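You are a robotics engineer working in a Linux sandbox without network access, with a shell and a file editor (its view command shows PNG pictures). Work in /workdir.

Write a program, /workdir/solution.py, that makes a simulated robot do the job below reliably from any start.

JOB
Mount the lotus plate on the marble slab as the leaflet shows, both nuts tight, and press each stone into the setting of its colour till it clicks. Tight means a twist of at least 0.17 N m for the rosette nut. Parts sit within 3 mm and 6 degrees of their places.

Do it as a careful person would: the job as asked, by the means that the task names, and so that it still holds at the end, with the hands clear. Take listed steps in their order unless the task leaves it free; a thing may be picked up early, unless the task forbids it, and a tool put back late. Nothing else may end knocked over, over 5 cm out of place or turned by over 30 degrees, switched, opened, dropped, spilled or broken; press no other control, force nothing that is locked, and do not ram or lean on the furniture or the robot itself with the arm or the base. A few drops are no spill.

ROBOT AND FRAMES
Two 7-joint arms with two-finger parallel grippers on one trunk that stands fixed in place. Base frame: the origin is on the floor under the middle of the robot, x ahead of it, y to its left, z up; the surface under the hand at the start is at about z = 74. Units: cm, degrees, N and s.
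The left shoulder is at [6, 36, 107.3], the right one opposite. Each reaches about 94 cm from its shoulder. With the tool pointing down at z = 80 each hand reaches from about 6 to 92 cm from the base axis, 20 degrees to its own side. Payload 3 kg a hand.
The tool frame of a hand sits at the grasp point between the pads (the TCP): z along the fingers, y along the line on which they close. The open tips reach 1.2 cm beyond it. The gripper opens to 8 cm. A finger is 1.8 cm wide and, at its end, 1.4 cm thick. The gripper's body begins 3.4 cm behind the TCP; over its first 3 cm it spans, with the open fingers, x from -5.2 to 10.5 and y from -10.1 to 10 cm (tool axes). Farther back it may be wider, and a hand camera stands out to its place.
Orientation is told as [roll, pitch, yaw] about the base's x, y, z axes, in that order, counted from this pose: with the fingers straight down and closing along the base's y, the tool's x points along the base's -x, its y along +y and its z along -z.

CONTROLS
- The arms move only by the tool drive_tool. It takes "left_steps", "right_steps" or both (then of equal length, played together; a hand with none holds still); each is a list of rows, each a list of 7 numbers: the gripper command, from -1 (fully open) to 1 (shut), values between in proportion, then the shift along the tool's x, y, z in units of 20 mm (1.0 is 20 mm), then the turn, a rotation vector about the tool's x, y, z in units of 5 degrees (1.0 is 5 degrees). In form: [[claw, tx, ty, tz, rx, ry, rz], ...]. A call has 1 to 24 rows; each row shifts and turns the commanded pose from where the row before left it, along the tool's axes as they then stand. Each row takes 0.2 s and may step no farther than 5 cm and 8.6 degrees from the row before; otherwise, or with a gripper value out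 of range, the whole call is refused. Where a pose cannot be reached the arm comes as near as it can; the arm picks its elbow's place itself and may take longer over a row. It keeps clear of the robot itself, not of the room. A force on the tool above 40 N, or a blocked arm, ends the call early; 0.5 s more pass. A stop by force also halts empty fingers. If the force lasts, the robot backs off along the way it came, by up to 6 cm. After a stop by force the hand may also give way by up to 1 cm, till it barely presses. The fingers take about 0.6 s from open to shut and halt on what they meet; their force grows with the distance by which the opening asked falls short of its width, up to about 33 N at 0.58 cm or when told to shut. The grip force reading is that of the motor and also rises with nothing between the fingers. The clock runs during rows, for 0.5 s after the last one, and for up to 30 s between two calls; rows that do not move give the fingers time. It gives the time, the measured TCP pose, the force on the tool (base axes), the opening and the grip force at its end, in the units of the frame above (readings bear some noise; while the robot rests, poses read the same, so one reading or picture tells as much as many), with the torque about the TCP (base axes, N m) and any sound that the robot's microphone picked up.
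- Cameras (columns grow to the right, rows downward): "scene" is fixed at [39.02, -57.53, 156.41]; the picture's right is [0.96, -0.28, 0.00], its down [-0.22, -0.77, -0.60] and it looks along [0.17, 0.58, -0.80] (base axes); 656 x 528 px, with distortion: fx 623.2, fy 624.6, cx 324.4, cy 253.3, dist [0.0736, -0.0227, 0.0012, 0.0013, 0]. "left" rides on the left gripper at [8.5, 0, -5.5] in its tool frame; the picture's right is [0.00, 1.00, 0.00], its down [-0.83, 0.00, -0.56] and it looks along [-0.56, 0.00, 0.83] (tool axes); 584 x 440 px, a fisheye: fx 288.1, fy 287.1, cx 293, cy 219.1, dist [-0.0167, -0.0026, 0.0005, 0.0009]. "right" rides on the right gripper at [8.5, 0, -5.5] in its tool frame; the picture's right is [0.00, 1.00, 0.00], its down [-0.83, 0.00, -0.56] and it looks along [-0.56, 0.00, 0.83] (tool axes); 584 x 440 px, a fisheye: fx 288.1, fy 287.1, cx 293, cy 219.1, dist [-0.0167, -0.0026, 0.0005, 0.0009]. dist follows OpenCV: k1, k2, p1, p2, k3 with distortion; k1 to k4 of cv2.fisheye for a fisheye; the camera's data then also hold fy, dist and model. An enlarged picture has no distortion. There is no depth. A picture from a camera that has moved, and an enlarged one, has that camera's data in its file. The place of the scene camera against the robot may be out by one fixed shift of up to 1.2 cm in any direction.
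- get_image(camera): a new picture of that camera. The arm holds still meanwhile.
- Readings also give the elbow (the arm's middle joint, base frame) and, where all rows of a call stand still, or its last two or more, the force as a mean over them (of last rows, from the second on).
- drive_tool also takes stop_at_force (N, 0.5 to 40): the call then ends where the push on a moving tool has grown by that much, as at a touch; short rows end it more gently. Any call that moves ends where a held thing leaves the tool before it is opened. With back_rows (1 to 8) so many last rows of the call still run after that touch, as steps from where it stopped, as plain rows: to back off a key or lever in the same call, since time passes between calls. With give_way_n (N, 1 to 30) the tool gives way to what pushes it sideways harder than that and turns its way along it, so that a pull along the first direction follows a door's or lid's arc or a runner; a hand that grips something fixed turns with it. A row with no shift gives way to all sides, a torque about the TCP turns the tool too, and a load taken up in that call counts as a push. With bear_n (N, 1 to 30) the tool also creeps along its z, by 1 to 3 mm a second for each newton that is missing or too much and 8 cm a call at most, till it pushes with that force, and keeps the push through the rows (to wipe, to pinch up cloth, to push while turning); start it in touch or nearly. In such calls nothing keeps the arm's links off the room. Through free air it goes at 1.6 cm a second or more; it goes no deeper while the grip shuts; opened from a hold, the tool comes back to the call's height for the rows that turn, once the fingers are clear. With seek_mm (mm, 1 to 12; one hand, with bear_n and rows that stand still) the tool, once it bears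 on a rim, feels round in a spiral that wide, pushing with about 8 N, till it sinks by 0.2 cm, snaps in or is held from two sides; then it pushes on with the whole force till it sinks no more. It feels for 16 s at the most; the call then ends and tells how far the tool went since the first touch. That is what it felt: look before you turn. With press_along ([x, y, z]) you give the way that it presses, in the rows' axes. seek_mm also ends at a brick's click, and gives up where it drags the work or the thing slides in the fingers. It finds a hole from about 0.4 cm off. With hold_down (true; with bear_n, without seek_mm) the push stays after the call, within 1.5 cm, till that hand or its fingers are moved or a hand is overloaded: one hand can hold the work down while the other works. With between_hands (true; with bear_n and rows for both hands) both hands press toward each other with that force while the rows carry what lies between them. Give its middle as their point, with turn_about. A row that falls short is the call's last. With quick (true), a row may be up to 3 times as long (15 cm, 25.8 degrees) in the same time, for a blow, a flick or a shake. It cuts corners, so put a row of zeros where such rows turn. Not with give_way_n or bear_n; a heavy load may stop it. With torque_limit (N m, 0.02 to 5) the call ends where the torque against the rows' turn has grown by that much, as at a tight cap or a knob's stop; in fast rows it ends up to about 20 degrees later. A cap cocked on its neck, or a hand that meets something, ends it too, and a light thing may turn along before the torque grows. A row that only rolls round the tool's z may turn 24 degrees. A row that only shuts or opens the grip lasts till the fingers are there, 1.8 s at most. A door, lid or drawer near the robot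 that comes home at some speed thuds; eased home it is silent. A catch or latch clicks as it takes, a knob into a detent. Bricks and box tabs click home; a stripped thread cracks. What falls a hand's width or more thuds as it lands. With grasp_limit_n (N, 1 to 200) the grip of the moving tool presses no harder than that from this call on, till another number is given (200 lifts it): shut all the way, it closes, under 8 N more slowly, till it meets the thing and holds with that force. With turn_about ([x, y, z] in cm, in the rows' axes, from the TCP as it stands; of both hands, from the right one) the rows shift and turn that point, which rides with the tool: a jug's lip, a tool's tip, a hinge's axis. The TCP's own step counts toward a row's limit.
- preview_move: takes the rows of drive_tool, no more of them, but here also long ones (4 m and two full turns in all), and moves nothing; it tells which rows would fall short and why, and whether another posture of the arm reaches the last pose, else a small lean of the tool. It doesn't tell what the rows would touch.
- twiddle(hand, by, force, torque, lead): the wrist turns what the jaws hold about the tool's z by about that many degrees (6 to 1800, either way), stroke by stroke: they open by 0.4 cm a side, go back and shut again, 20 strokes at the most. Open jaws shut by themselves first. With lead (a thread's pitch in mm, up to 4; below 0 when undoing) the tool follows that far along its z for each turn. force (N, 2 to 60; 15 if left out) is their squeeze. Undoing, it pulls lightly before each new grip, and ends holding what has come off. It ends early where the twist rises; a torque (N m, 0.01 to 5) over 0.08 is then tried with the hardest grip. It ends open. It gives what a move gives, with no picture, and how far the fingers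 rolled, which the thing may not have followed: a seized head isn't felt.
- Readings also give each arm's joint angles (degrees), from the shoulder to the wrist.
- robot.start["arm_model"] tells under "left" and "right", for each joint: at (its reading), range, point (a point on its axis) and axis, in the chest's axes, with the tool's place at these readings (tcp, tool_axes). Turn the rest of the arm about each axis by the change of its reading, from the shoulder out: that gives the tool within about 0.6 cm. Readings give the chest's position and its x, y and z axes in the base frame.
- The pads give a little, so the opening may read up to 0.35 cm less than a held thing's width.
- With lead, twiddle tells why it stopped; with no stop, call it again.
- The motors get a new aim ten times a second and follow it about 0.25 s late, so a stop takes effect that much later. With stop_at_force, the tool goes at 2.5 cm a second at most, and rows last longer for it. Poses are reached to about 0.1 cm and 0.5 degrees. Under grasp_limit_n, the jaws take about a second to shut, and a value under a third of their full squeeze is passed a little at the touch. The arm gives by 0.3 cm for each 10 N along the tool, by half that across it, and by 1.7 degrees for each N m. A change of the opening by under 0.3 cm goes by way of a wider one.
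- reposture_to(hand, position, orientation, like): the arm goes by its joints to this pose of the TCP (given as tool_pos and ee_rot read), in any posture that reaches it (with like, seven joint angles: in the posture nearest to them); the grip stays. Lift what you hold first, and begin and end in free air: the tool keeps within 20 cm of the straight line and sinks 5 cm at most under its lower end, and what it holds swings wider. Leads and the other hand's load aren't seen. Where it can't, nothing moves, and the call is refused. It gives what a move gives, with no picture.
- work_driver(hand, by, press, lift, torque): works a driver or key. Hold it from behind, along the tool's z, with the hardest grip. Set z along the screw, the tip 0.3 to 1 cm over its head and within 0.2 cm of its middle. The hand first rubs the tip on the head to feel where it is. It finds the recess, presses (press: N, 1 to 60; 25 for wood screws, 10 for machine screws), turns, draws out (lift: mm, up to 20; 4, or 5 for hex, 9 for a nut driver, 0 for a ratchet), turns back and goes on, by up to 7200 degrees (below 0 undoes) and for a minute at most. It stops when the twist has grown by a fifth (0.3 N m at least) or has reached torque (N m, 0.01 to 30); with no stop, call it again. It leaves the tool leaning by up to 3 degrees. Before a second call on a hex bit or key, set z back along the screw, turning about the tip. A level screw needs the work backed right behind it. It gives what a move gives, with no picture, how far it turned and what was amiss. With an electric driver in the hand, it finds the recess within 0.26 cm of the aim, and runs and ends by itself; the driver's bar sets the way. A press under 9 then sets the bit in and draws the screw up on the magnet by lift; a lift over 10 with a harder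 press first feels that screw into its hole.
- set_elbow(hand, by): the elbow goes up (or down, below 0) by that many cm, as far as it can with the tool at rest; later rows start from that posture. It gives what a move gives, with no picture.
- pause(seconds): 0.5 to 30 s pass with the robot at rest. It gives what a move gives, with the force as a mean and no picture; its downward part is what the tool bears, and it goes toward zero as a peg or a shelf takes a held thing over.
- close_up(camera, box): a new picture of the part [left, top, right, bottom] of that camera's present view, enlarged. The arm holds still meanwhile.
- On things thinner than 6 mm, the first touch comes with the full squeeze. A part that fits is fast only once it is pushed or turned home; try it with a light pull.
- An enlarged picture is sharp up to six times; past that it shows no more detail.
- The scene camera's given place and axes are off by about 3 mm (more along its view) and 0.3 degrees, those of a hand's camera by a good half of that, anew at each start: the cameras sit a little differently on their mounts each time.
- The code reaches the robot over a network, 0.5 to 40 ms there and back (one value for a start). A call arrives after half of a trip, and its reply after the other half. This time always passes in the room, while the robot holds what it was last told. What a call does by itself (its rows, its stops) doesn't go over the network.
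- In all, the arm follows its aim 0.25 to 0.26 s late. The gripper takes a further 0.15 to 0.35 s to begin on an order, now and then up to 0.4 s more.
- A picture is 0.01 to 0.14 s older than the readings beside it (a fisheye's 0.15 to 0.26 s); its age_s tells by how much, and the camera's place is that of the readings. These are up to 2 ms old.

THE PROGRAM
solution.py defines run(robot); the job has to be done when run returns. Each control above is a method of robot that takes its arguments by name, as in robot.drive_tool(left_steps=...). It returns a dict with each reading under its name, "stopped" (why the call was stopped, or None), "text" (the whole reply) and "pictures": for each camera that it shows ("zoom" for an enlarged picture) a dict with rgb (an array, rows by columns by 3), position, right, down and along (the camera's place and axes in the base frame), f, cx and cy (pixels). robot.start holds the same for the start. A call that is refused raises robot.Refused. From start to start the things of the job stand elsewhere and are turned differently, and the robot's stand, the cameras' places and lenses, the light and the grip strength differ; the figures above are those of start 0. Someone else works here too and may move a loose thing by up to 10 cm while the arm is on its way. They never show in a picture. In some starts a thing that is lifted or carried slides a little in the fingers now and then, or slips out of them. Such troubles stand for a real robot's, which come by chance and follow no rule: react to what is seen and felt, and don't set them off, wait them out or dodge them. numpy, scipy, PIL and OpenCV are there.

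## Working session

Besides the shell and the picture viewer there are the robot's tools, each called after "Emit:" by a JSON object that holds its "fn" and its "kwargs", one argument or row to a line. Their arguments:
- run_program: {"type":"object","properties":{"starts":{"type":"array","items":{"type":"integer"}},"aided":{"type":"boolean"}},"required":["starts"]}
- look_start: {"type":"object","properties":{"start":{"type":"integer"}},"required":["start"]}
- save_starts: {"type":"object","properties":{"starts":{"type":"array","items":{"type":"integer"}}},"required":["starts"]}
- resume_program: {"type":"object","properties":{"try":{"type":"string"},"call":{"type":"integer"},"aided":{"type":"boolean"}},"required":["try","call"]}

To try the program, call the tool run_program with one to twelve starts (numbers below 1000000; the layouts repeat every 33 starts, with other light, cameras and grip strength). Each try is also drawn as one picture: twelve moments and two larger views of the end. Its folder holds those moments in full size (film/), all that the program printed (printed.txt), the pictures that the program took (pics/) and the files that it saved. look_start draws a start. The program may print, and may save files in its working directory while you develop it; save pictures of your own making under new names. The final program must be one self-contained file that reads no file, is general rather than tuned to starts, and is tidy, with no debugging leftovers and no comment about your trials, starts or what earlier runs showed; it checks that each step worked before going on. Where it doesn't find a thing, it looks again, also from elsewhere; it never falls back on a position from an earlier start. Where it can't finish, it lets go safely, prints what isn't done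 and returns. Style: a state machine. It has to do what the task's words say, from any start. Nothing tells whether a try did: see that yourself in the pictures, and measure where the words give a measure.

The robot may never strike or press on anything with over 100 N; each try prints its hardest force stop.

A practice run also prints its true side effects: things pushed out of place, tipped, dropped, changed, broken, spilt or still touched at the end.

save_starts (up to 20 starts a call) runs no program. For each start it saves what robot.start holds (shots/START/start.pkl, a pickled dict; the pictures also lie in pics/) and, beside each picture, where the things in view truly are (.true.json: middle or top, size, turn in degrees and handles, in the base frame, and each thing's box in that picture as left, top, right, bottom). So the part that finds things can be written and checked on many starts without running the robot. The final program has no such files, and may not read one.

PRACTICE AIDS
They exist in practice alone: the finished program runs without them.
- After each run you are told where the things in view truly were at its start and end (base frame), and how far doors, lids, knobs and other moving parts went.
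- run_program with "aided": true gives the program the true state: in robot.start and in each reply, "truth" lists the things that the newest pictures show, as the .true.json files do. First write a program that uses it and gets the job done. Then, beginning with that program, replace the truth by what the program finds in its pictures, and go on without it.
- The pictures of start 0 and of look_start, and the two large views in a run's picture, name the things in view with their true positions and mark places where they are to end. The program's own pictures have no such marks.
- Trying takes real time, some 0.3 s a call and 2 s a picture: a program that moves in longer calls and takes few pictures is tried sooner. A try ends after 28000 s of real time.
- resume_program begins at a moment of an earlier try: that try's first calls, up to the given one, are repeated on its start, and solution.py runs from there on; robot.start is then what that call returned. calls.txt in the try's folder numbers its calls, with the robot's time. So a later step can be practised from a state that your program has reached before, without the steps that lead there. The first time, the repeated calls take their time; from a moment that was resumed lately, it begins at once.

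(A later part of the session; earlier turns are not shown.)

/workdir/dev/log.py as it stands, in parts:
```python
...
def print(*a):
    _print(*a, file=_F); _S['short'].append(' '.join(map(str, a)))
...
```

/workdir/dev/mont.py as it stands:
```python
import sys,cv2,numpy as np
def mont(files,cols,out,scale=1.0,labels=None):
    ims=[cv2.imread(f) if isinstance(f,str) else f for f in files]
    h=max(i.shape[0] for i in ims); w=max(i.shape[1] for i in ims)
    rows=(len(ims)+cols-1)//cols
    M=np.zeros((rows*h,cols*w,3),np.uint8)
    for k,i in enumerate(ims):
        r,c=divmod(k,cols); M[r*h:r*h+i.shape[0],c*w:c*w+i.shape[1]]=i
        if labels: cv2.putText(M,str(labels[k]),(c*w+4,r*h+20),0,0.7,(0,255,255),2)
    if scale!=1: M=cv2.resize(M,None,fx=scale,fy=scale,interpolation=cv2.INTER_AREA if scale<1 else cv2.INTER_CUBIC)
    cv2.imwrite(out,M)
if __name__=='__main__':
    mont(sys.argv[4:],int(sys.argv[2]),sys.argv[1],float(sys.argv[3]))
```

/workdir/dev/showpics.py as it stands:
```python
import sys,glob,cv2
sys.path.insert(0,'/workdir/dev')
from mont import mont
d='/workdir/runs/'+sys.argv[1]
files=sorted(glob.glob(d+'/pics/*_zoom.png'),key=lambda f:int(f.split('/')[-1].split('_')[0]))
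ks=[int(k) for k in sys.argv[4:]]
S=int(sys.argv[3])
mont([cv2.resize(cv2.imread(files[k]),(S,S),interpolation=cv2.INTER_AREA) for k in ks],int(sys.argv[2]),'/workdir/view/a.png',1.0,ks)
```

Emit:
{"fn": "run_program", "kwargs": {
  "starts": [378,381,382,383,384,385,386,387,391,394]
}}

```text
start 378: the program ran to its end; ended at 910 s after 778 calls; force stops 0; side effects: none; picture: runs/039_start378/film.png
truly, at the start (base frame, cm): marble slab middle [71.0, -5.0, 77.0], turned -90.0 degrees; lotus plate middle [78.6, 18.2, 76.0], turned 177.0 degrees; rosette nut middle [51.4, 21.2, 74.9], turned 171.0 degrees; rosette nut middle [51.8, 10.6, 74.9], turned 177.0 degrees; white stone middle [78.7, -25.8, 76.0], turned -91.0 degrees; purple stone middle [84.8, -15.6, 76.0], turned 22.0 degrees; orange stone middle [52.5, -30.9, 74.8], turned -15.0 degrees; teal stone middle [84.2, -33.2, 76.0], turned 134.0 degrees; pink stone middle [56.3, -12.1, 76.0], turned 65.0 degrees; green stone middle [57.8, -2.9, 76.0], turned 74.0 degrees; black stone middle [79.6, -33.8, 76.0], turned -64.0 degrees; red stone middle [87.0, -24.7, 76.5], turned 81.0 degrees; blue stone middle [54.3, -18.0, 74.8], turned -29.0 degrees; yellow stone middle [73.6, -20.5, 76.0], turned -80.0 degrees; blue work t-shirt middle [69.9, 39.0, 79.0]; grey work board middle [72.0, -5.0, 74.6], turned -90.0 degrees
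truly, at the end (base frame, cm): marble slab middle [71.0, -5.0, 77.0], turned -90.0 degrees; lotus plate middle [72.7, -5.1, 78.2], turned -90.0 degrees; rosette nut middle [71.0, 3.8, 78.7], turned 18.0 degrees; rosette nut middle [71.0, -13.8, 78.7], turned 147.0 degrees; white stone middle [66.6, -5.1, 78.7], turned -70.0 degrees; purple stone middle [67.9, -8.2, 78.7], turned -39.0 degrees; orange stone middle [67.9, -2.0, 78.7], turned 65.0 degrees; teal stone middle [78.6, -5.1, 78.7], turned 154.0 degrees; pink stone middle [74.1, -2.0, 78.7], turned -26.0 degrees; green stone middle [75.4, -5.1, 78.7], turned -36.0 degrees; black stone middle [71.0, -0.7, 78.7], turned -84.0 degrees; red stone middle [71.0, -5.1, 79.2], turned 81.0 degrees; blue stone middle [74.1, -8.2, 78.7], turned 11.0 degrees; yellow stone middle [71.0, -9.5, 78.7], turned -79.0 degrees; blue work t-shirt middle [69.9, 39.0, 79.0]
A nut holds a twist of 0.34 N m.
A nut holds a twist of 0.34 N m.
The plate is mounted, both nuts are tight and all stones are set.

start 381: the program ran to its end; ended at 877 s after 809 calls; force stops 0; side effects: none; picture: runs/039_start381/film.png
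truly, at the start (base frame, cm): marble slab middle [66.0, 0.0, 77.0], turned -90.0 degrees; lotus plate middle [70.5, 22.8, 76.0], turned 0.0 degrees; rosette nut middle [47.0, 16.4, 74.9], turned 167.0 degrees; rosette nut middle [48.8, 11.7, 74.9], turned -54.0 degrees; white stone middle [48.1, -2.2, 74.8], turned 124.0 degrees; purple stone middle [54.0, -19.9, 76.0], turned -78.0 degrees; orange stone middle [69.0, -28.6, 76.0], turned 42.0 degrees; teal stone middle [75.1, -26.0, 76.0], turned -10.0 degrees; pink stone middle [66.1, -23.9, 76.0], turned -94.0 degrees; green stone middle [64.6, -14.6, 76.0], turned -82.0 degrees; black stone middle [53.3, -12.8, 76.0], turned 38.0 degrees; red stone middle [46.2, -19.8, 75.4], turned -72.0 degrees; blue stone middle [71.4, -14.0, 76.0], turned -6.0 degrees; yellow stone middle [82.0, -16.0, 76.0], turned -30.0 degrees; grey work board middle [67.0, 0.0, 74.6], turned -90.0 degrees; folded blue t-shirt middle [69.6, -48.6, 76.9], turned -89.0 degrees
truly, at the end (base frame, cm): marble slab middle [66.0, 0.1, 77.0], turned -90.0 degrees; lotus plate middle [67.8, 0.0, 78.2], turned -90.0 degrees; rosette nut middle [66.0, 8.9, 78.7], turned -7.0 degrees; rosette nut middle [66.0, -8.7, 78.7], turned -25.0 degrees; white stone middle [61.7, 0.0, 78.7], turned 134.0 degrees; purple stone middle [63.0, -3.1, 78.7], turned -159.0 degrees; orange stone middle [63.0, 3.1, 78.7], turned 132.0 degrees; teal stone middle [73.7, 0.0, 78.7], turned -40.0 degrees; pink stone middle [69.2, 3.1, 78.7], turned -94.0 degrees; green stone middle [70.5, 0.0, 78.7], turned -72.0 degrees; black stone middle [66.1, 4.4, 78.7], turned 38.0 degrees; red stone middle [66.1, 0.0, 79.2], turned -72.0 degrees; blue stone middle [69.2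, -3.1, 78.7], turned 4.0 degrees; yellow stone middle [66.1, -4.4, 78.7], turned -88.0 degrees; blue work t-shirt middle [64.9, 44.1, 79.0]; folded blue t-shirt middle [69.6, -48.6, 76.9], turned -89.0 degrees
A nut holds a twist of 0.29 N m.
A nut holds a twist of 0.25 N m.
The plate is mounted, both nuts are tight and all stones are set.

start 382: the program ran to its end; ended at 834 s after 760 calls; force stops 0; side effects: none; picture: runs/039_start382/film.png
truly, at the start (base frame, cm): marble slab middle [68.5, -10.7, 77.0], turned -87.0 degrees; lotus plate middle [70.5, 17.8, 76.0], turned 0.0 degrees; rosette nut middle [47.6, 11.0, 74.9], turned 144.0 degrees; rosette nut middle [45.1, 16.8, 74.9], turned -44.0 degrees; white stone middle [55.0, -23.5, 76.0], turned 17.0 degrees; purple stone middle [60.3, -28.1, 76.0], turned 3.0 degrees; orange stone middle [55.3, -4.1, 76.0], turned -126.0 degrees; teal stone middle [53.6, -17.7, 76.0], turned -176.0 degrees; pink stone middle [83.9, -20.0, 74.8], turned -44.0 degrees; green stone middle [51.1, -4.5, 76.0], turned -16.0 degrees; black stone middle [46.2, -20.9, 74.8], turned -144.0 degrees; red stone middle [81.1, -31.2, 76.5], turned -79.0 degrees; blue stone middle [50.0, -13.5, 74.8], turned -124.0 degrees; yellow stone middle [46.0, -9.2, 74.8], turned 136.0 degrees; blue work t-shirt middle [64.9, 39.1, 79.0]; washing basket middle [73.5, 39.4, 77.0], turned -90.0 degrees
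truly, at the end (base frame, cm): marble slab middle [68.5, -10.7, 77.0], turned -87.0 degrees; lotus plate middle [70.4, -10.6, 78.2], turned -87.0 degrees; rosette nut middle [68.9, -19.5, 78.7], turned -95.0 degrees; rosette nut middle [68.1, -1.9, 78.7], turned 79.0 degrees; white stone middle [64.2, -10.9, 78.7], turned -22.0 degrees; purple stone middle [65.7, -14.0, 78.7], turned 86.0 degrees; orange stone middle [65.4, -7.8, 78.7], turned -60.0 degrees; teal stone middle [76.2, -10.4, 78.7], turned -173.0 degrees; pink stone middle [71.6, -7.5, 78.7], turned -73.0 degrees; green stone middle [73.0, -10.5, 78.7], turned -23.0 degrees; black stone middle [68.4, -6.3, 78.7], turned -142.0 degrees; red stone middle [68.6, -10.7, 79.2], turned -76.0 degrees; blue stone middle [71.9, -13.7, 78.7], turned 109.0 degrees; yellow stone middle [68.8, -15.1, 78.7], turned 134.0 degrees; blue work t-shirt middle [64.9, 39.1, 79.0]
A nut holds a twist of 0.34 N m.
A nut holds a twist of 0.36 N m.
press_stone: the stone slid in the fingers
The plate is mounted, both nuts are tight and all stones are set.

start 383: the program ran to its end; ended at 889 s after 786 calls; force stops 0; side effects: none; picture: runs/039_start383/film.png
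truly, at the start (base frame, cm): marble slab middle [73.2, -0.5, 77.0], turned -100.0 degrees; lotus plate middle [70.5, 22.8, 76.0], turned 0.0 degrees; rosette nut middle [52.3, 27.8, 76.1], turned -95.0 degrees; rosette nut middle [46.1, 10.8, 74.9], turned 154.0 degrees; white stone middle [45.8, -7.6, 74.8], turned -169.0 degrees; purple stone middle [52.2, -17.6, 76.0], turned 4.0 degrees; orange stone middle [58.7, -13.1, 76.0], turned -50.0 degrees; teal stone middle [52.5, -0.4, 76.0], turned -52.0 degrees; pink stone middle [49.1, -9.6, 74.8], turned 80.0 degrees; green stone middle [57.1, -4.3, 76.0], turned 118.0 degrees; black stone middle [47.9, -23.4, 74.8], turned -45.0 degrees; red stone middle [55.3, -8.5, 76.5], turned -19.0 degrees; blue stone middle [65.5, -25.5, 76.0], turned -65.0 degrees; yellow stone middle [54.2, -26.2, 76.0], turned -70.0 degrees; blue work t-shirt middle [64.9, 44.0, 79.0]; washing basket middle [73.5, 44.4, 77.0], turned -90.0 degrees
truly, at the end (base frame, cm): marble slab middle [73.2, -0.6, 77.0], turned -101.0 degrees; lotus plate middle [75.0, -0.8, 78.2], turned -100.0 degrees; rosette nut middle [71.6, -9.2, 78.7], turned -27.0 degrees; rosette nut middle [74.8, 8.1, 78.7], turned 8.0 degrees; white stone middle [68.9, 0.3, 78.7], turned -169.0 degrees; purple stone middle [69.7, -3.0, 78.7], turned 74.0 degrees; orange stone middle [70.8, 3.1, 78.7], turned -61.0 degrees; teal stone middle [80.8, -1.9, 78.7], turned -113.0 degrees; pink stone middle [76.9, 2.0, 78.7], turned -70.0 degrees; green stone middle [77.6, -1.3, 78.7], turned -83.0 degrees; black stone middle [74.1, 3.8, 78.7], turned -15.0 degrees; red stone middle [73.3, -0.5, 79.2], turned -30.0 degrees; blue stone middle [75.8, -4.1, 78.7], turned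 -146.0 degrees; yellow stone middle [72.5, -4.8, 78.7], turned -40.0 degrees; blue work t-shirt middle [64.9, 44.0, 79.0]; folded blue t-shirt middle [69.5, -48.6, 76.9], turned -90.0 degrees
A nut holds a twist of 0.39 N m.
A nut holds a twist of 0.35 N m.
The plate is mounted, both nuts are tight and all stones are set.

start 384: the program ran to its end; ended at 1009 s after 956 calls; force stops 0; side effects: none; picture: runs/039_start384/film.png
truly, at the start (base frame, cm): marble slab middle [66.0, -5.0, 77.0], turned -90.0 degrees; lotus plate middle [70.5, 17.8, 76.0], turned 0.0 degrees; rosette nut middle [56.1, 22.6, 76.1], turned 131.0 degrees; rosette nut middle [45.6, 5.6, 74.9], turned -98.0 degrees; white stone middle [73.9, -28.2, 76.0], turned 19.0 degrees; purple stone middle [81.9, -5.5, 76.0], turned -157.0 degrees; orange stone middle [57.3, -20.3, 76.0], turned -53.0 degrees; teal stone middle [79.4, -12.1, 76.0], turned 143.0 degrees; pink stone middle [81.9, -30.9, 76.0], turned -98.0 degrees; green stone middle [45.8, -8.3, 74.8], turned -80.0 degrees; black stone middle [53.0, -24.1, 76.0], turned 15.0 degrees; red stone middle [49.3, -8.9, 75.3], turned 82.0 degrees; blue stone middle [48.5, -33.7, 74.8], turned -23.0 degrees; yellow stone middle [81.6, -20.2, 76.0], turned -29.0 degrees; folded blue t-shirt middle [69.5, -53.6, 76.9], turned -90.0 degrees; grey work board middle [67.0, -5.0, 74.6], turned -90.0 degrees
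truly, at the end (base frame, cm): marble slab middle [66.0, -5.1, 77.0], turned -90.0 degrees; lotus plate middle [67.8, -5.1, 78.2], turned -91.0 degrees; rosette nut middle [66.0, -13.9, 78.7], turned -170.0 degrees; rosette nut middle [66.0, 3.7, 78.7], turned 74.0 degrees; white stone middle [61.6, -5.0, 78.7], turned -1.0 degrees; purple stone middle [62.9, -8.1, 78.7], turned 132.0 degrees; orange stone middle [63.0, -1.9, 78.7], turned -123.0 degrees; teal stone middle [73.6, -5.2, 78.7], turned 143.0 degrees; pink stone middle [69.2, -2.0, 78.7], turned -28.0 degrees; green stone middle [70.4, -5.1, 78.7], turned -80.0 degrees; black stone middle [66.1, -0.7, 78.7], turned 26.0 degrees; red stone middle [66.0, -5.1, 79.2], turned -71.0 degrees; blue stone middle [69.1, -8.2, 78.7], turned 26.0 degrees; yellow stone middle [66.0, -9.5, 78.7], turned -91.0 degrees; blue work t-shirt middle [64.9, 39.0, 79.0]; folded blue t-shirt middle [69.5, -53.6, 76.9], turned -90.0 degrees
A nut holds a twist of 0.24 N m.
A nut holds a twist of 0.24 N m.
The plate is mounted, both nuts are tight and all stones are set.

start 385: the program ran to its end; ended at 871 s after 806 calls; force stops 0; side effects: none; picture: runs/039_start385/film.png
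truly, at the start (base frame, cm): marble slab middle [66.0, 0.0, 77.0], turned -90.0 degrees; lotus plate middle [70.5, 22.8, 76.0], turned 0.0 degrees; rosette nut middle [53.3, 4.0, 76.1], turned -97.0 degrees; rosette nut middle [47.6, -1.8, 74.9], turned -38.0 degrees; white stone middle [48.2, -22.6, 74.8], turned 44.0 degrees; purple stone middle [68.0, -13.9, 76.0], turned 17.0 degrees; orange stone middle [64.2, -25.3, 76.0], turned -27.0 degrees; teal stone middle [52.4, -22.5, 76.0], turned 3.0 degrees; pink stone middle [63.7, -15.5, 76.0], turned -112.0 degrees; green stone middle [76.7, -13.8, 76.0], turned -166.0 degrees; black stone middle [48.4, 10.2, 74.8], turned -19.0 degrees; red stone middle [80.8, -11.2, 76.5], turned -68.0 degrees; blue stone middle [83.9, -24.2, 74.8], turned -30.0 degrees; yellow stone middle [78.4, -23.1, 76.0], turned 138.0 degrees; folded blue t-shirt middle [69.6, -48.6, 76.9], turned -89.0 degrees; folded blue t-shirt middle [70.9, -48.3, 74.9], turned -91.0 degrees
truly, at the end (base frame, cm): marble slab middle [66.1, 0.1, 77.0], turned -90.0 degrees; lotus plate middle [67.8, 0.1, 78.2], turned -91.0 degrees; rosette nut middle [66.1, -8.7, 78.7], turned 94.0 degrees; rosette nut middle [66.1, 8.9, 78.7], turned 149.0 degrees; white stone middle [61.7, 0.2, 78.7], turned 43.0 degrees; purple stone middle [62.9, -3.0, 78.7], turned 76.0 degrees; orange stone middle [63.0, 3.3, 78.7], turned -98.0 degrees; teal stone middle [73.7, 0.0, 78.7], turned 1.0 degrees; pink stone middle [69.2, 3.2, 78.7], turned -111.0 degrees; green stone middle [70.5, 0.0, 78.7], turned -137.0 degrees; black stone middle [66.1, 4.5, 78.7], turned 0.0 degrees; red stone middle [66.1, 0.1, 79.2], turned -69.0 degrees; blue stone middle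 [69.1, -3.1, 78.7], turned -71.0 degrees; yellow stone middle [66.0, -4.3, 78.7], turned 137.0 degrees; blue work t-shirt middle [64.9, 44.1, 79.0]; folded blue t-shirt middle [69.6, -48.6, 76.9], turned -89.0 degrees
A nut holds a twist of 0.24 N m.
A nut holds a twist of 0.35 N m.
The plate is mounted, both nuts are tight and all stones are set.

start 386: the program ran to its end; ended at 871 s after 794 calls; force stops 0; side effects: none; picture: runs/039_start386/film.png
truly, at the start (base frame, cm): marble slab middle [66.0, 0.0, 77.0], turned -90.0 degrees; lotus plate middle [70.5, 22.8, 76.0], turned 0.0 degrees; rosette nut middle [44.6, 21.2, 74.9], turned 32.0 degrees; rosette nut middle [79.7, -7.1, 76.1], turned -7.0 degrees; white stone middle [52.2, -7.1, 76.0], turned -26.0 degrees; purple stone middle [52.4, -12.7, 76.0], turned 31.0 degrees; orange stone middle [82.2, -12.7, 76.0], turned 167.0 degrees; teal stone middle [75.7, -23.8, 76.0], turned -18.0 degrees; pink stone middle [47.6, -9.9, 74.8], turned 179.0 degrees; green stone middle [63.7, -21.5, 76.0], turned 54.0 degrees; black stone middle [46.6, 0.7, 74.8], turned -130.0 degrees; red stone middle [71.5, -27.1, 76.5], turned -60.0 degrees; blue stone middle [79.3, -29.0, 76.0], turned 160.0 degrees; yellow stone middle [46.2, -22.0, 74.8], turned -162.0 degrees; grey work board middle [67.0, 0.0, 74.6], turned -90.0 degrees; blue work t-shirt middle [64.9, 44.0, 79.0]
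truly, at the end (base frame, cm): marble slab middle [66.0, 0.0, 77.0], turned -90.0 degrees; lotus plate middle [67.8, -0.1, 78.2], turned -91.0 degrees; rosette nut middle [66.0, 8.8, 78.7], turned -156.0 degrees; rosette nut middle [66.0, -8.8, 78.7], turned 108.0 degrees; white stone middle [61.6, 0.0, 78.7], turned -17.0 degrees; purple stone middle [62.9, -3.1, 78.7], turned 110.0 degrees; orange stone middle [62.9, 3.1, 78.7], turned 178.0 degrees; teal stone middle [73.6, -0.1, 78.7], turned -99.0 degrees; pink stone middle [69.2, 3.0, 78.7], turned 178.0 degrees; green stone middle [70.4, -0.1, 78.7], turned 74.0 degrees; black stone middle [66.1, 4.3, 78.7], turned -142.0 degrees; red stone middle [66.0, -0.1, 79.2], turned -61.0 degrees; blue stone middle [69.1, -3.2, 78.7], turned 100.0 degrees; yellow stone middle [66.0, -4.5, 78.7], turned -162.0 degrees; blue work t-shirt middle [64.9, 44.0, 79.0]; folded blue t-shirt middle [69.5, -48.6, 76.9], turned -90.0 degrees
A nut holds a twist of 0.34 N m.
A nut holds a twist of 0.34 N m.
The plate is mounted, both nuts are tight and all stones are set.

start 387: the program ran to its end; ended at 876 s after 805 calls; force stops 0; side effects: none; picture: runs/039_start387/film.png
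truly, at the start (base frame, cm): marble slab middle [66.0, 0.0, 77.0], turned -90.0 degrees; lotus plate middle [70.5, 22.8, 76.0], turned 0.0 degrees; rosette nut middle [52.6, 10.7, 76.1], turned -89.0 degrees; rosette nut middle [47.0, 17.8, 74.9], turned 35.0 degrees; white stone middle [53.6, 2.7, 76.0], turned -79.0 degrees; purple stone middle [70.3, -27.5, 76.0], turned -50.0 degrees; orange stone middle [87.5, -24.7, 74.8], turned -103.0 degrees; teal stone middle [52.1, -24.8, 76.0], turned 126.0 degrees; pink stone middle [58.4, -22.2, 76.0], turned -61.0 degrees; green stone middle [71.7, -22.2, 76.0], turned 48.0 degrees; black stone middle [53.3, -4.8, 76.0], turned -5.0 degrees; red stone middle [49.6, -20.6, 75.4], turned 28.0 degrees; blue stone middle [46.1, -9.7, 74.8], turned -151.0 degrees; yellow stone middle [82.7, -10.5, 76.0], turned -171.0 degrees; folded blue t-shirt middle [69.6, -48.6, 76.9], turned -89.0 degrees; folded blue t-shirt middle [70.9, -48.3, 74.9], turned -91.0 degrees
truly, at the end (base frame, cm): marble slab middle [66.0, 0.1, 77.0], turned -90.0 degrees; lotus plate middle [67.8, 0.1, 78.2], turned -91.0 degrees; rosette nut middle [66.0, -8.7, 78.7], turned -9.0 degrees; rosette nut middle [66.0, 8.9, 78.7], turned -142.0 degrees; white stone middle [61.6, 0.1, 78.7], turned -79.0 degrees; purple stone middle [62.9, -3.0, 78.7], turned 29.0 degrees; orange stone middle [63.0, 3.2, 78.7], turned -74.0 degrees; teal stone middle [73.6, 0.0, 78.7], turned 124.0 degrees; pink stone middle [69.2, 3.2, 78.7], turned 20.0 degrees; green stone middle [70.4, 0.0, 78.7], turned 27.0 degrees; black stone middle [66.1, 4.5, 78.7], turned 33.0 degrees; red stone middle [66.0, 0.1, 79.2], turned 28.0 degrees; blue stone middle [69.1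, -3.1, 78.7], turned 139.0 degrees; yellow stone middle [66.0, -4.3, 78.7], turned -132.0 degrees; blue work t-shirt middle [64.9, 44.1, 79.0]; folded blue t-shirt middle [69.6, -48.6, 76.9], turned -89.0 degrees
A nut holds a twist of 0.35 N m.
A nut holds a twist of 0.35 N m.
The plate is mounted, both nuts are tight and all stones are set.

start 391: the program ran to its end; ended at 1008 s after 935 calls; force stops 0; side effects: none; picture: runs/039_start391/film.png
truly, at the start (base frame, cm): marble slab middle [66.0, 0.0, 77.0], turned -90.0 degrees; lotus plate middle [70.5, 22.8, 76.0], turned 0.0 degrees; rosette nut middle [55.6, 28.0, 76.1], turned -103.0 degrees; rosette nut middle [52.0, -3.0, 76.1], turned 50.0 degrees; white stone middle [81.6, -14.9, 76.0], turned 51.0 degrees; purple stone middle [52.2, -14.6, 76.0], turned 37.0 degrees; orange stone middle [75.4, -17.7, 76.0], turned -95.0 degrees; teal stone middle [48.9, 3.6, 74.8], turned 17.0 degrees; pink stone middle [74.5, -13.8, 76.0], turned -14.0 degrees; green stone middle [52.1, -25.4, 76.0], turned -143.0 degrees; black stone middle [69.9, -26.1, 76.0], turned 163.0 degrees; red stone middle [45.5, -19.3, 75.4], turned 153.0 degrees; blue stone middle [64.7, -22.8, 76.0], turned -41.0 degrees; yellow stone middle [81.9, 2.8, 76.0], turned -83.0 degrees; grey work board middle [67.0, 0.0, 74.6], turned -90.0 degrees; blue work t-shirt middle [64.9, 44.1, 79.0]
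truly, at the end (base frame, cm): marble slab middle [66.0, 0.0, 77.0], turned -90.0 degrees; lotus plate middle [67.9, -0.1, 78.2], turned -90.0 degrees; rosette nut middle [66.0, -8.8, 78.7], turned -7.0 degrees; rosette nut middle [66.0, 8.8, 78.7], turned -157.0 degrees; white stone middle [61.7, -0.1, 78.7], turned 53.0 degrees; purple stone middle [63.0, -3.2, 78.7], turned 117.0 degrees; orange stone middle [63.0, 3.0, 78.7], turned 5.0 degrees; teal stone middle [73.7, -0.1, 78.7], turned 17.0 degrees; pink stone middle [69.2, 3.0, 78.7], turned -4.0 degrees; green stone middle [70.5, -0.1, 78.7], turned -143.0 degrees; black stone middle [66.1, 4.3, 78.7], turned -155.0 degrees; red stone middle [66.1, -0.1, 79.2], turned 152.0 degrees; blue stone middle [69.2, -3.2, 78.7], turned -121.0 degrees; yellow stone middle [66.1, -4.5, 78.7], turned -84.0 degrees; blue work t-shirt middle [64.9, 44.1, 79.0]; folded blue t-shirt middle [69.6, -48.6, 76.9], turned -89.0 degrees
put_plate_back: the plate did not go onto the studs
A nut holds a twist of 0.23 N m.
start_nut: the left hand was stopped on its way: stopped in row 9 (left hand): the held thing left the tool; the commanded pose is now the measured one
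start_nut: the left hand was stopped on its way: stopped in row 11 (left hand): the held thing left the tool; the commanded pose is now the measured one
A nut holds a twist of 0.24 N m.
press_stone: the stone slid in the fingers
The plate is mounted, both nuts are tight and all stones are set.

start 394: the program ran to its end; ended at 995 s after 857 calls; force stops 0; side effects: none; picture: runs/039_start394/film.png
truly, at the start (base frame, cm): marble slab middle [71.0, -5.0, 77.0], turned -90.0 degrees; lotus plate middle [75.5, 17.8, 76.0], turned 0.0 degrees; rosette nut middle [51.3, -12.0, 74.9], turned 105.0 degrees; rosette nut middle [56.3, 16.9, 76.1], turned 15.0 degrees; white stone middle [77.4, -20.8, 76.0], turned 85.0 degrees; purple stone middle [87.0, -29.6, 76.0], turned -66.0 degrees; orange stone middle [71.5, -26.8, 76.0], turned 68.0 degrees; teal stone middle [89.5, -22.1, 74.8], turned -83.0 degrees; pink stone middle [85.4, -26.3, 76.0], turned -3.0 degrees; green stone middle [56.2, -30.8, 76.0], turned 159.0 degrees; black stone middle [86.9, -1.4, 76.0], turned 80.0 degrees; red stone middle [65.1, -21.4, 76.5], turned 77.0 degrees; blue stone middle [58.9, -19.2, 76.0], turned -165.0 degrees; yellow stone middle [86.1, -10.4, 76.0], turned 73.0 degrees; blue work t-shirt middle [69.9, 39.1, 79.0]; washing basket middle [78.5, 39.4, 77.0], turned -90.0 degrees
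truly, at the end (base frame, cm): marble slab middle [71.1, -5.0, 77.0], turned -90.0 degrees; lotus plate middle [72.9, -5.1, 78.2], turned -90.0 degrees; rosette nut middle [71.1, -13.8, 78.7], turned -133.0 degrees; rosette nut middle [71.1, 3.8, 78.7], turned -171.0 degrees; white stone middle [66.8, -5.0, 78.7], turned 94.0 degrees; purple stone middle [68.1, -8.1, 78.7], turned -97.0 degrees; orange stone middle [68.1, -1.9, 78.7], turned -24.0 degrees; teal stone middle [78.8, -5.1, 78.7], turned 118.0 degrees; pink stone middle [74.3, -2.0, 78.7], turned -33.0 degrees; green stone middle [75.6, -5.1, 78.7], turned 68.0 degrees; black stone middle [71.2, -0.7, 78.7], turned 32.0 degrees; red stone middle [71.2, -5.1, 79.2], turned 77.0 degrees; blue stone middle [74.3, -8.2, 78.7], turned 105.0 degrees; yellow stone middle [71.2, -9.5, 78.7], turned 33.0 degrees; blue work t-shirt middle [69.9, 39.1, 79.0]
A nut holds a twist of 0.35 N m.
A nut holds a twist of 0.37 N m.
pick: the fingers met something on their way down
The plate is mounted, both nuts are tight and all stones are set.
```

```bash
cd /workdir; ls runs/039_start391/film | tail -5; python3 - <<'E'
import cv2,glob,sys,numpy as np
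sys.path.insert(0,'dev'); from mont import mont
ds=sorted(glob.glob('runs/039_start*'))
ims=[cv2.resize(cv2.imread(d+'/film.png')[400:600,995:1245],(375,300),interpolation=cv2.INTER_CUBIC) for d in ds]
fs=[sorted(glob.glob(d+'/film/*'))[11] for d in ds]; print(fs[0])
ims=[cv2.resize(cv2.imread(f),(460,370),interpolation=cv2.INTER_AREA) for f in fs]
mont(ims,4,'view/c.png',1.0,[d[-3:] for d in ds])
E
python3 dev/showpics.py 039_start391 4 380 40 41 42 43 44 45 46 10; cp view/a.png view/b.png; sed -n 95,175p runs/039_start391/calls.txt | awk '{printf "%s:%s ", $2, substr($4,1,2)}'
```

```text
07_433s.png
08_601s.png
09_740s.png
10_868s.png
11_1008s.png
runs/039_start378/film/11_910s.png
99.9:pa 99.9:cl 101.8:dr 101.9:pr 104.4:dr 105.4:pa 105.4:cl 106.8:dr 108.3:dr 109.9:dr 111.2:dr 111.2:pr 115.0:dr 116.0:pa 116.0:cl 117.2:dr 117.9:dr 118.6:dr 119.3:dr 120.4:dr 121.5:pa 121.5:cl 122.7:dr 122.7:pr 126.4:dr 128.7:dr 130.0:dr 131.3:dr 131.4:pr 133.7:dr 135.0:dr 136.0:pa 136.0:cl 136.2:pr 137.5:dr 138.5:pa 138.5:cl 138.6:pr 142.3:dr 143.3:pa 143.3:cl 143.3:pr 147.8:dr 148.8:pa 148.8:cl 148.8:pr 154.1:dr 159.0:dr 160.1:pa 160.1:cl 160.3:pr 162.1:dr 163.1:pa 163.1:cl 163.1:pr 164.6:dr 165.6:pa 165.6:cl 167.6:dr 167.6:pr 171.9:dr 172.9:pa 172.9:cl 174.3:dr 175.0:dr 176.5:dr 177.2:dr 177.9:dr 178.6:dr 179.3:dr 180.6:dr 181.9:dr 181.9:pr 185.5:dr 186.5:pa 186.5:cl 187.6:dr 188.3:dr 190.8:dr 192.1:dr 193.4:dr 
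```

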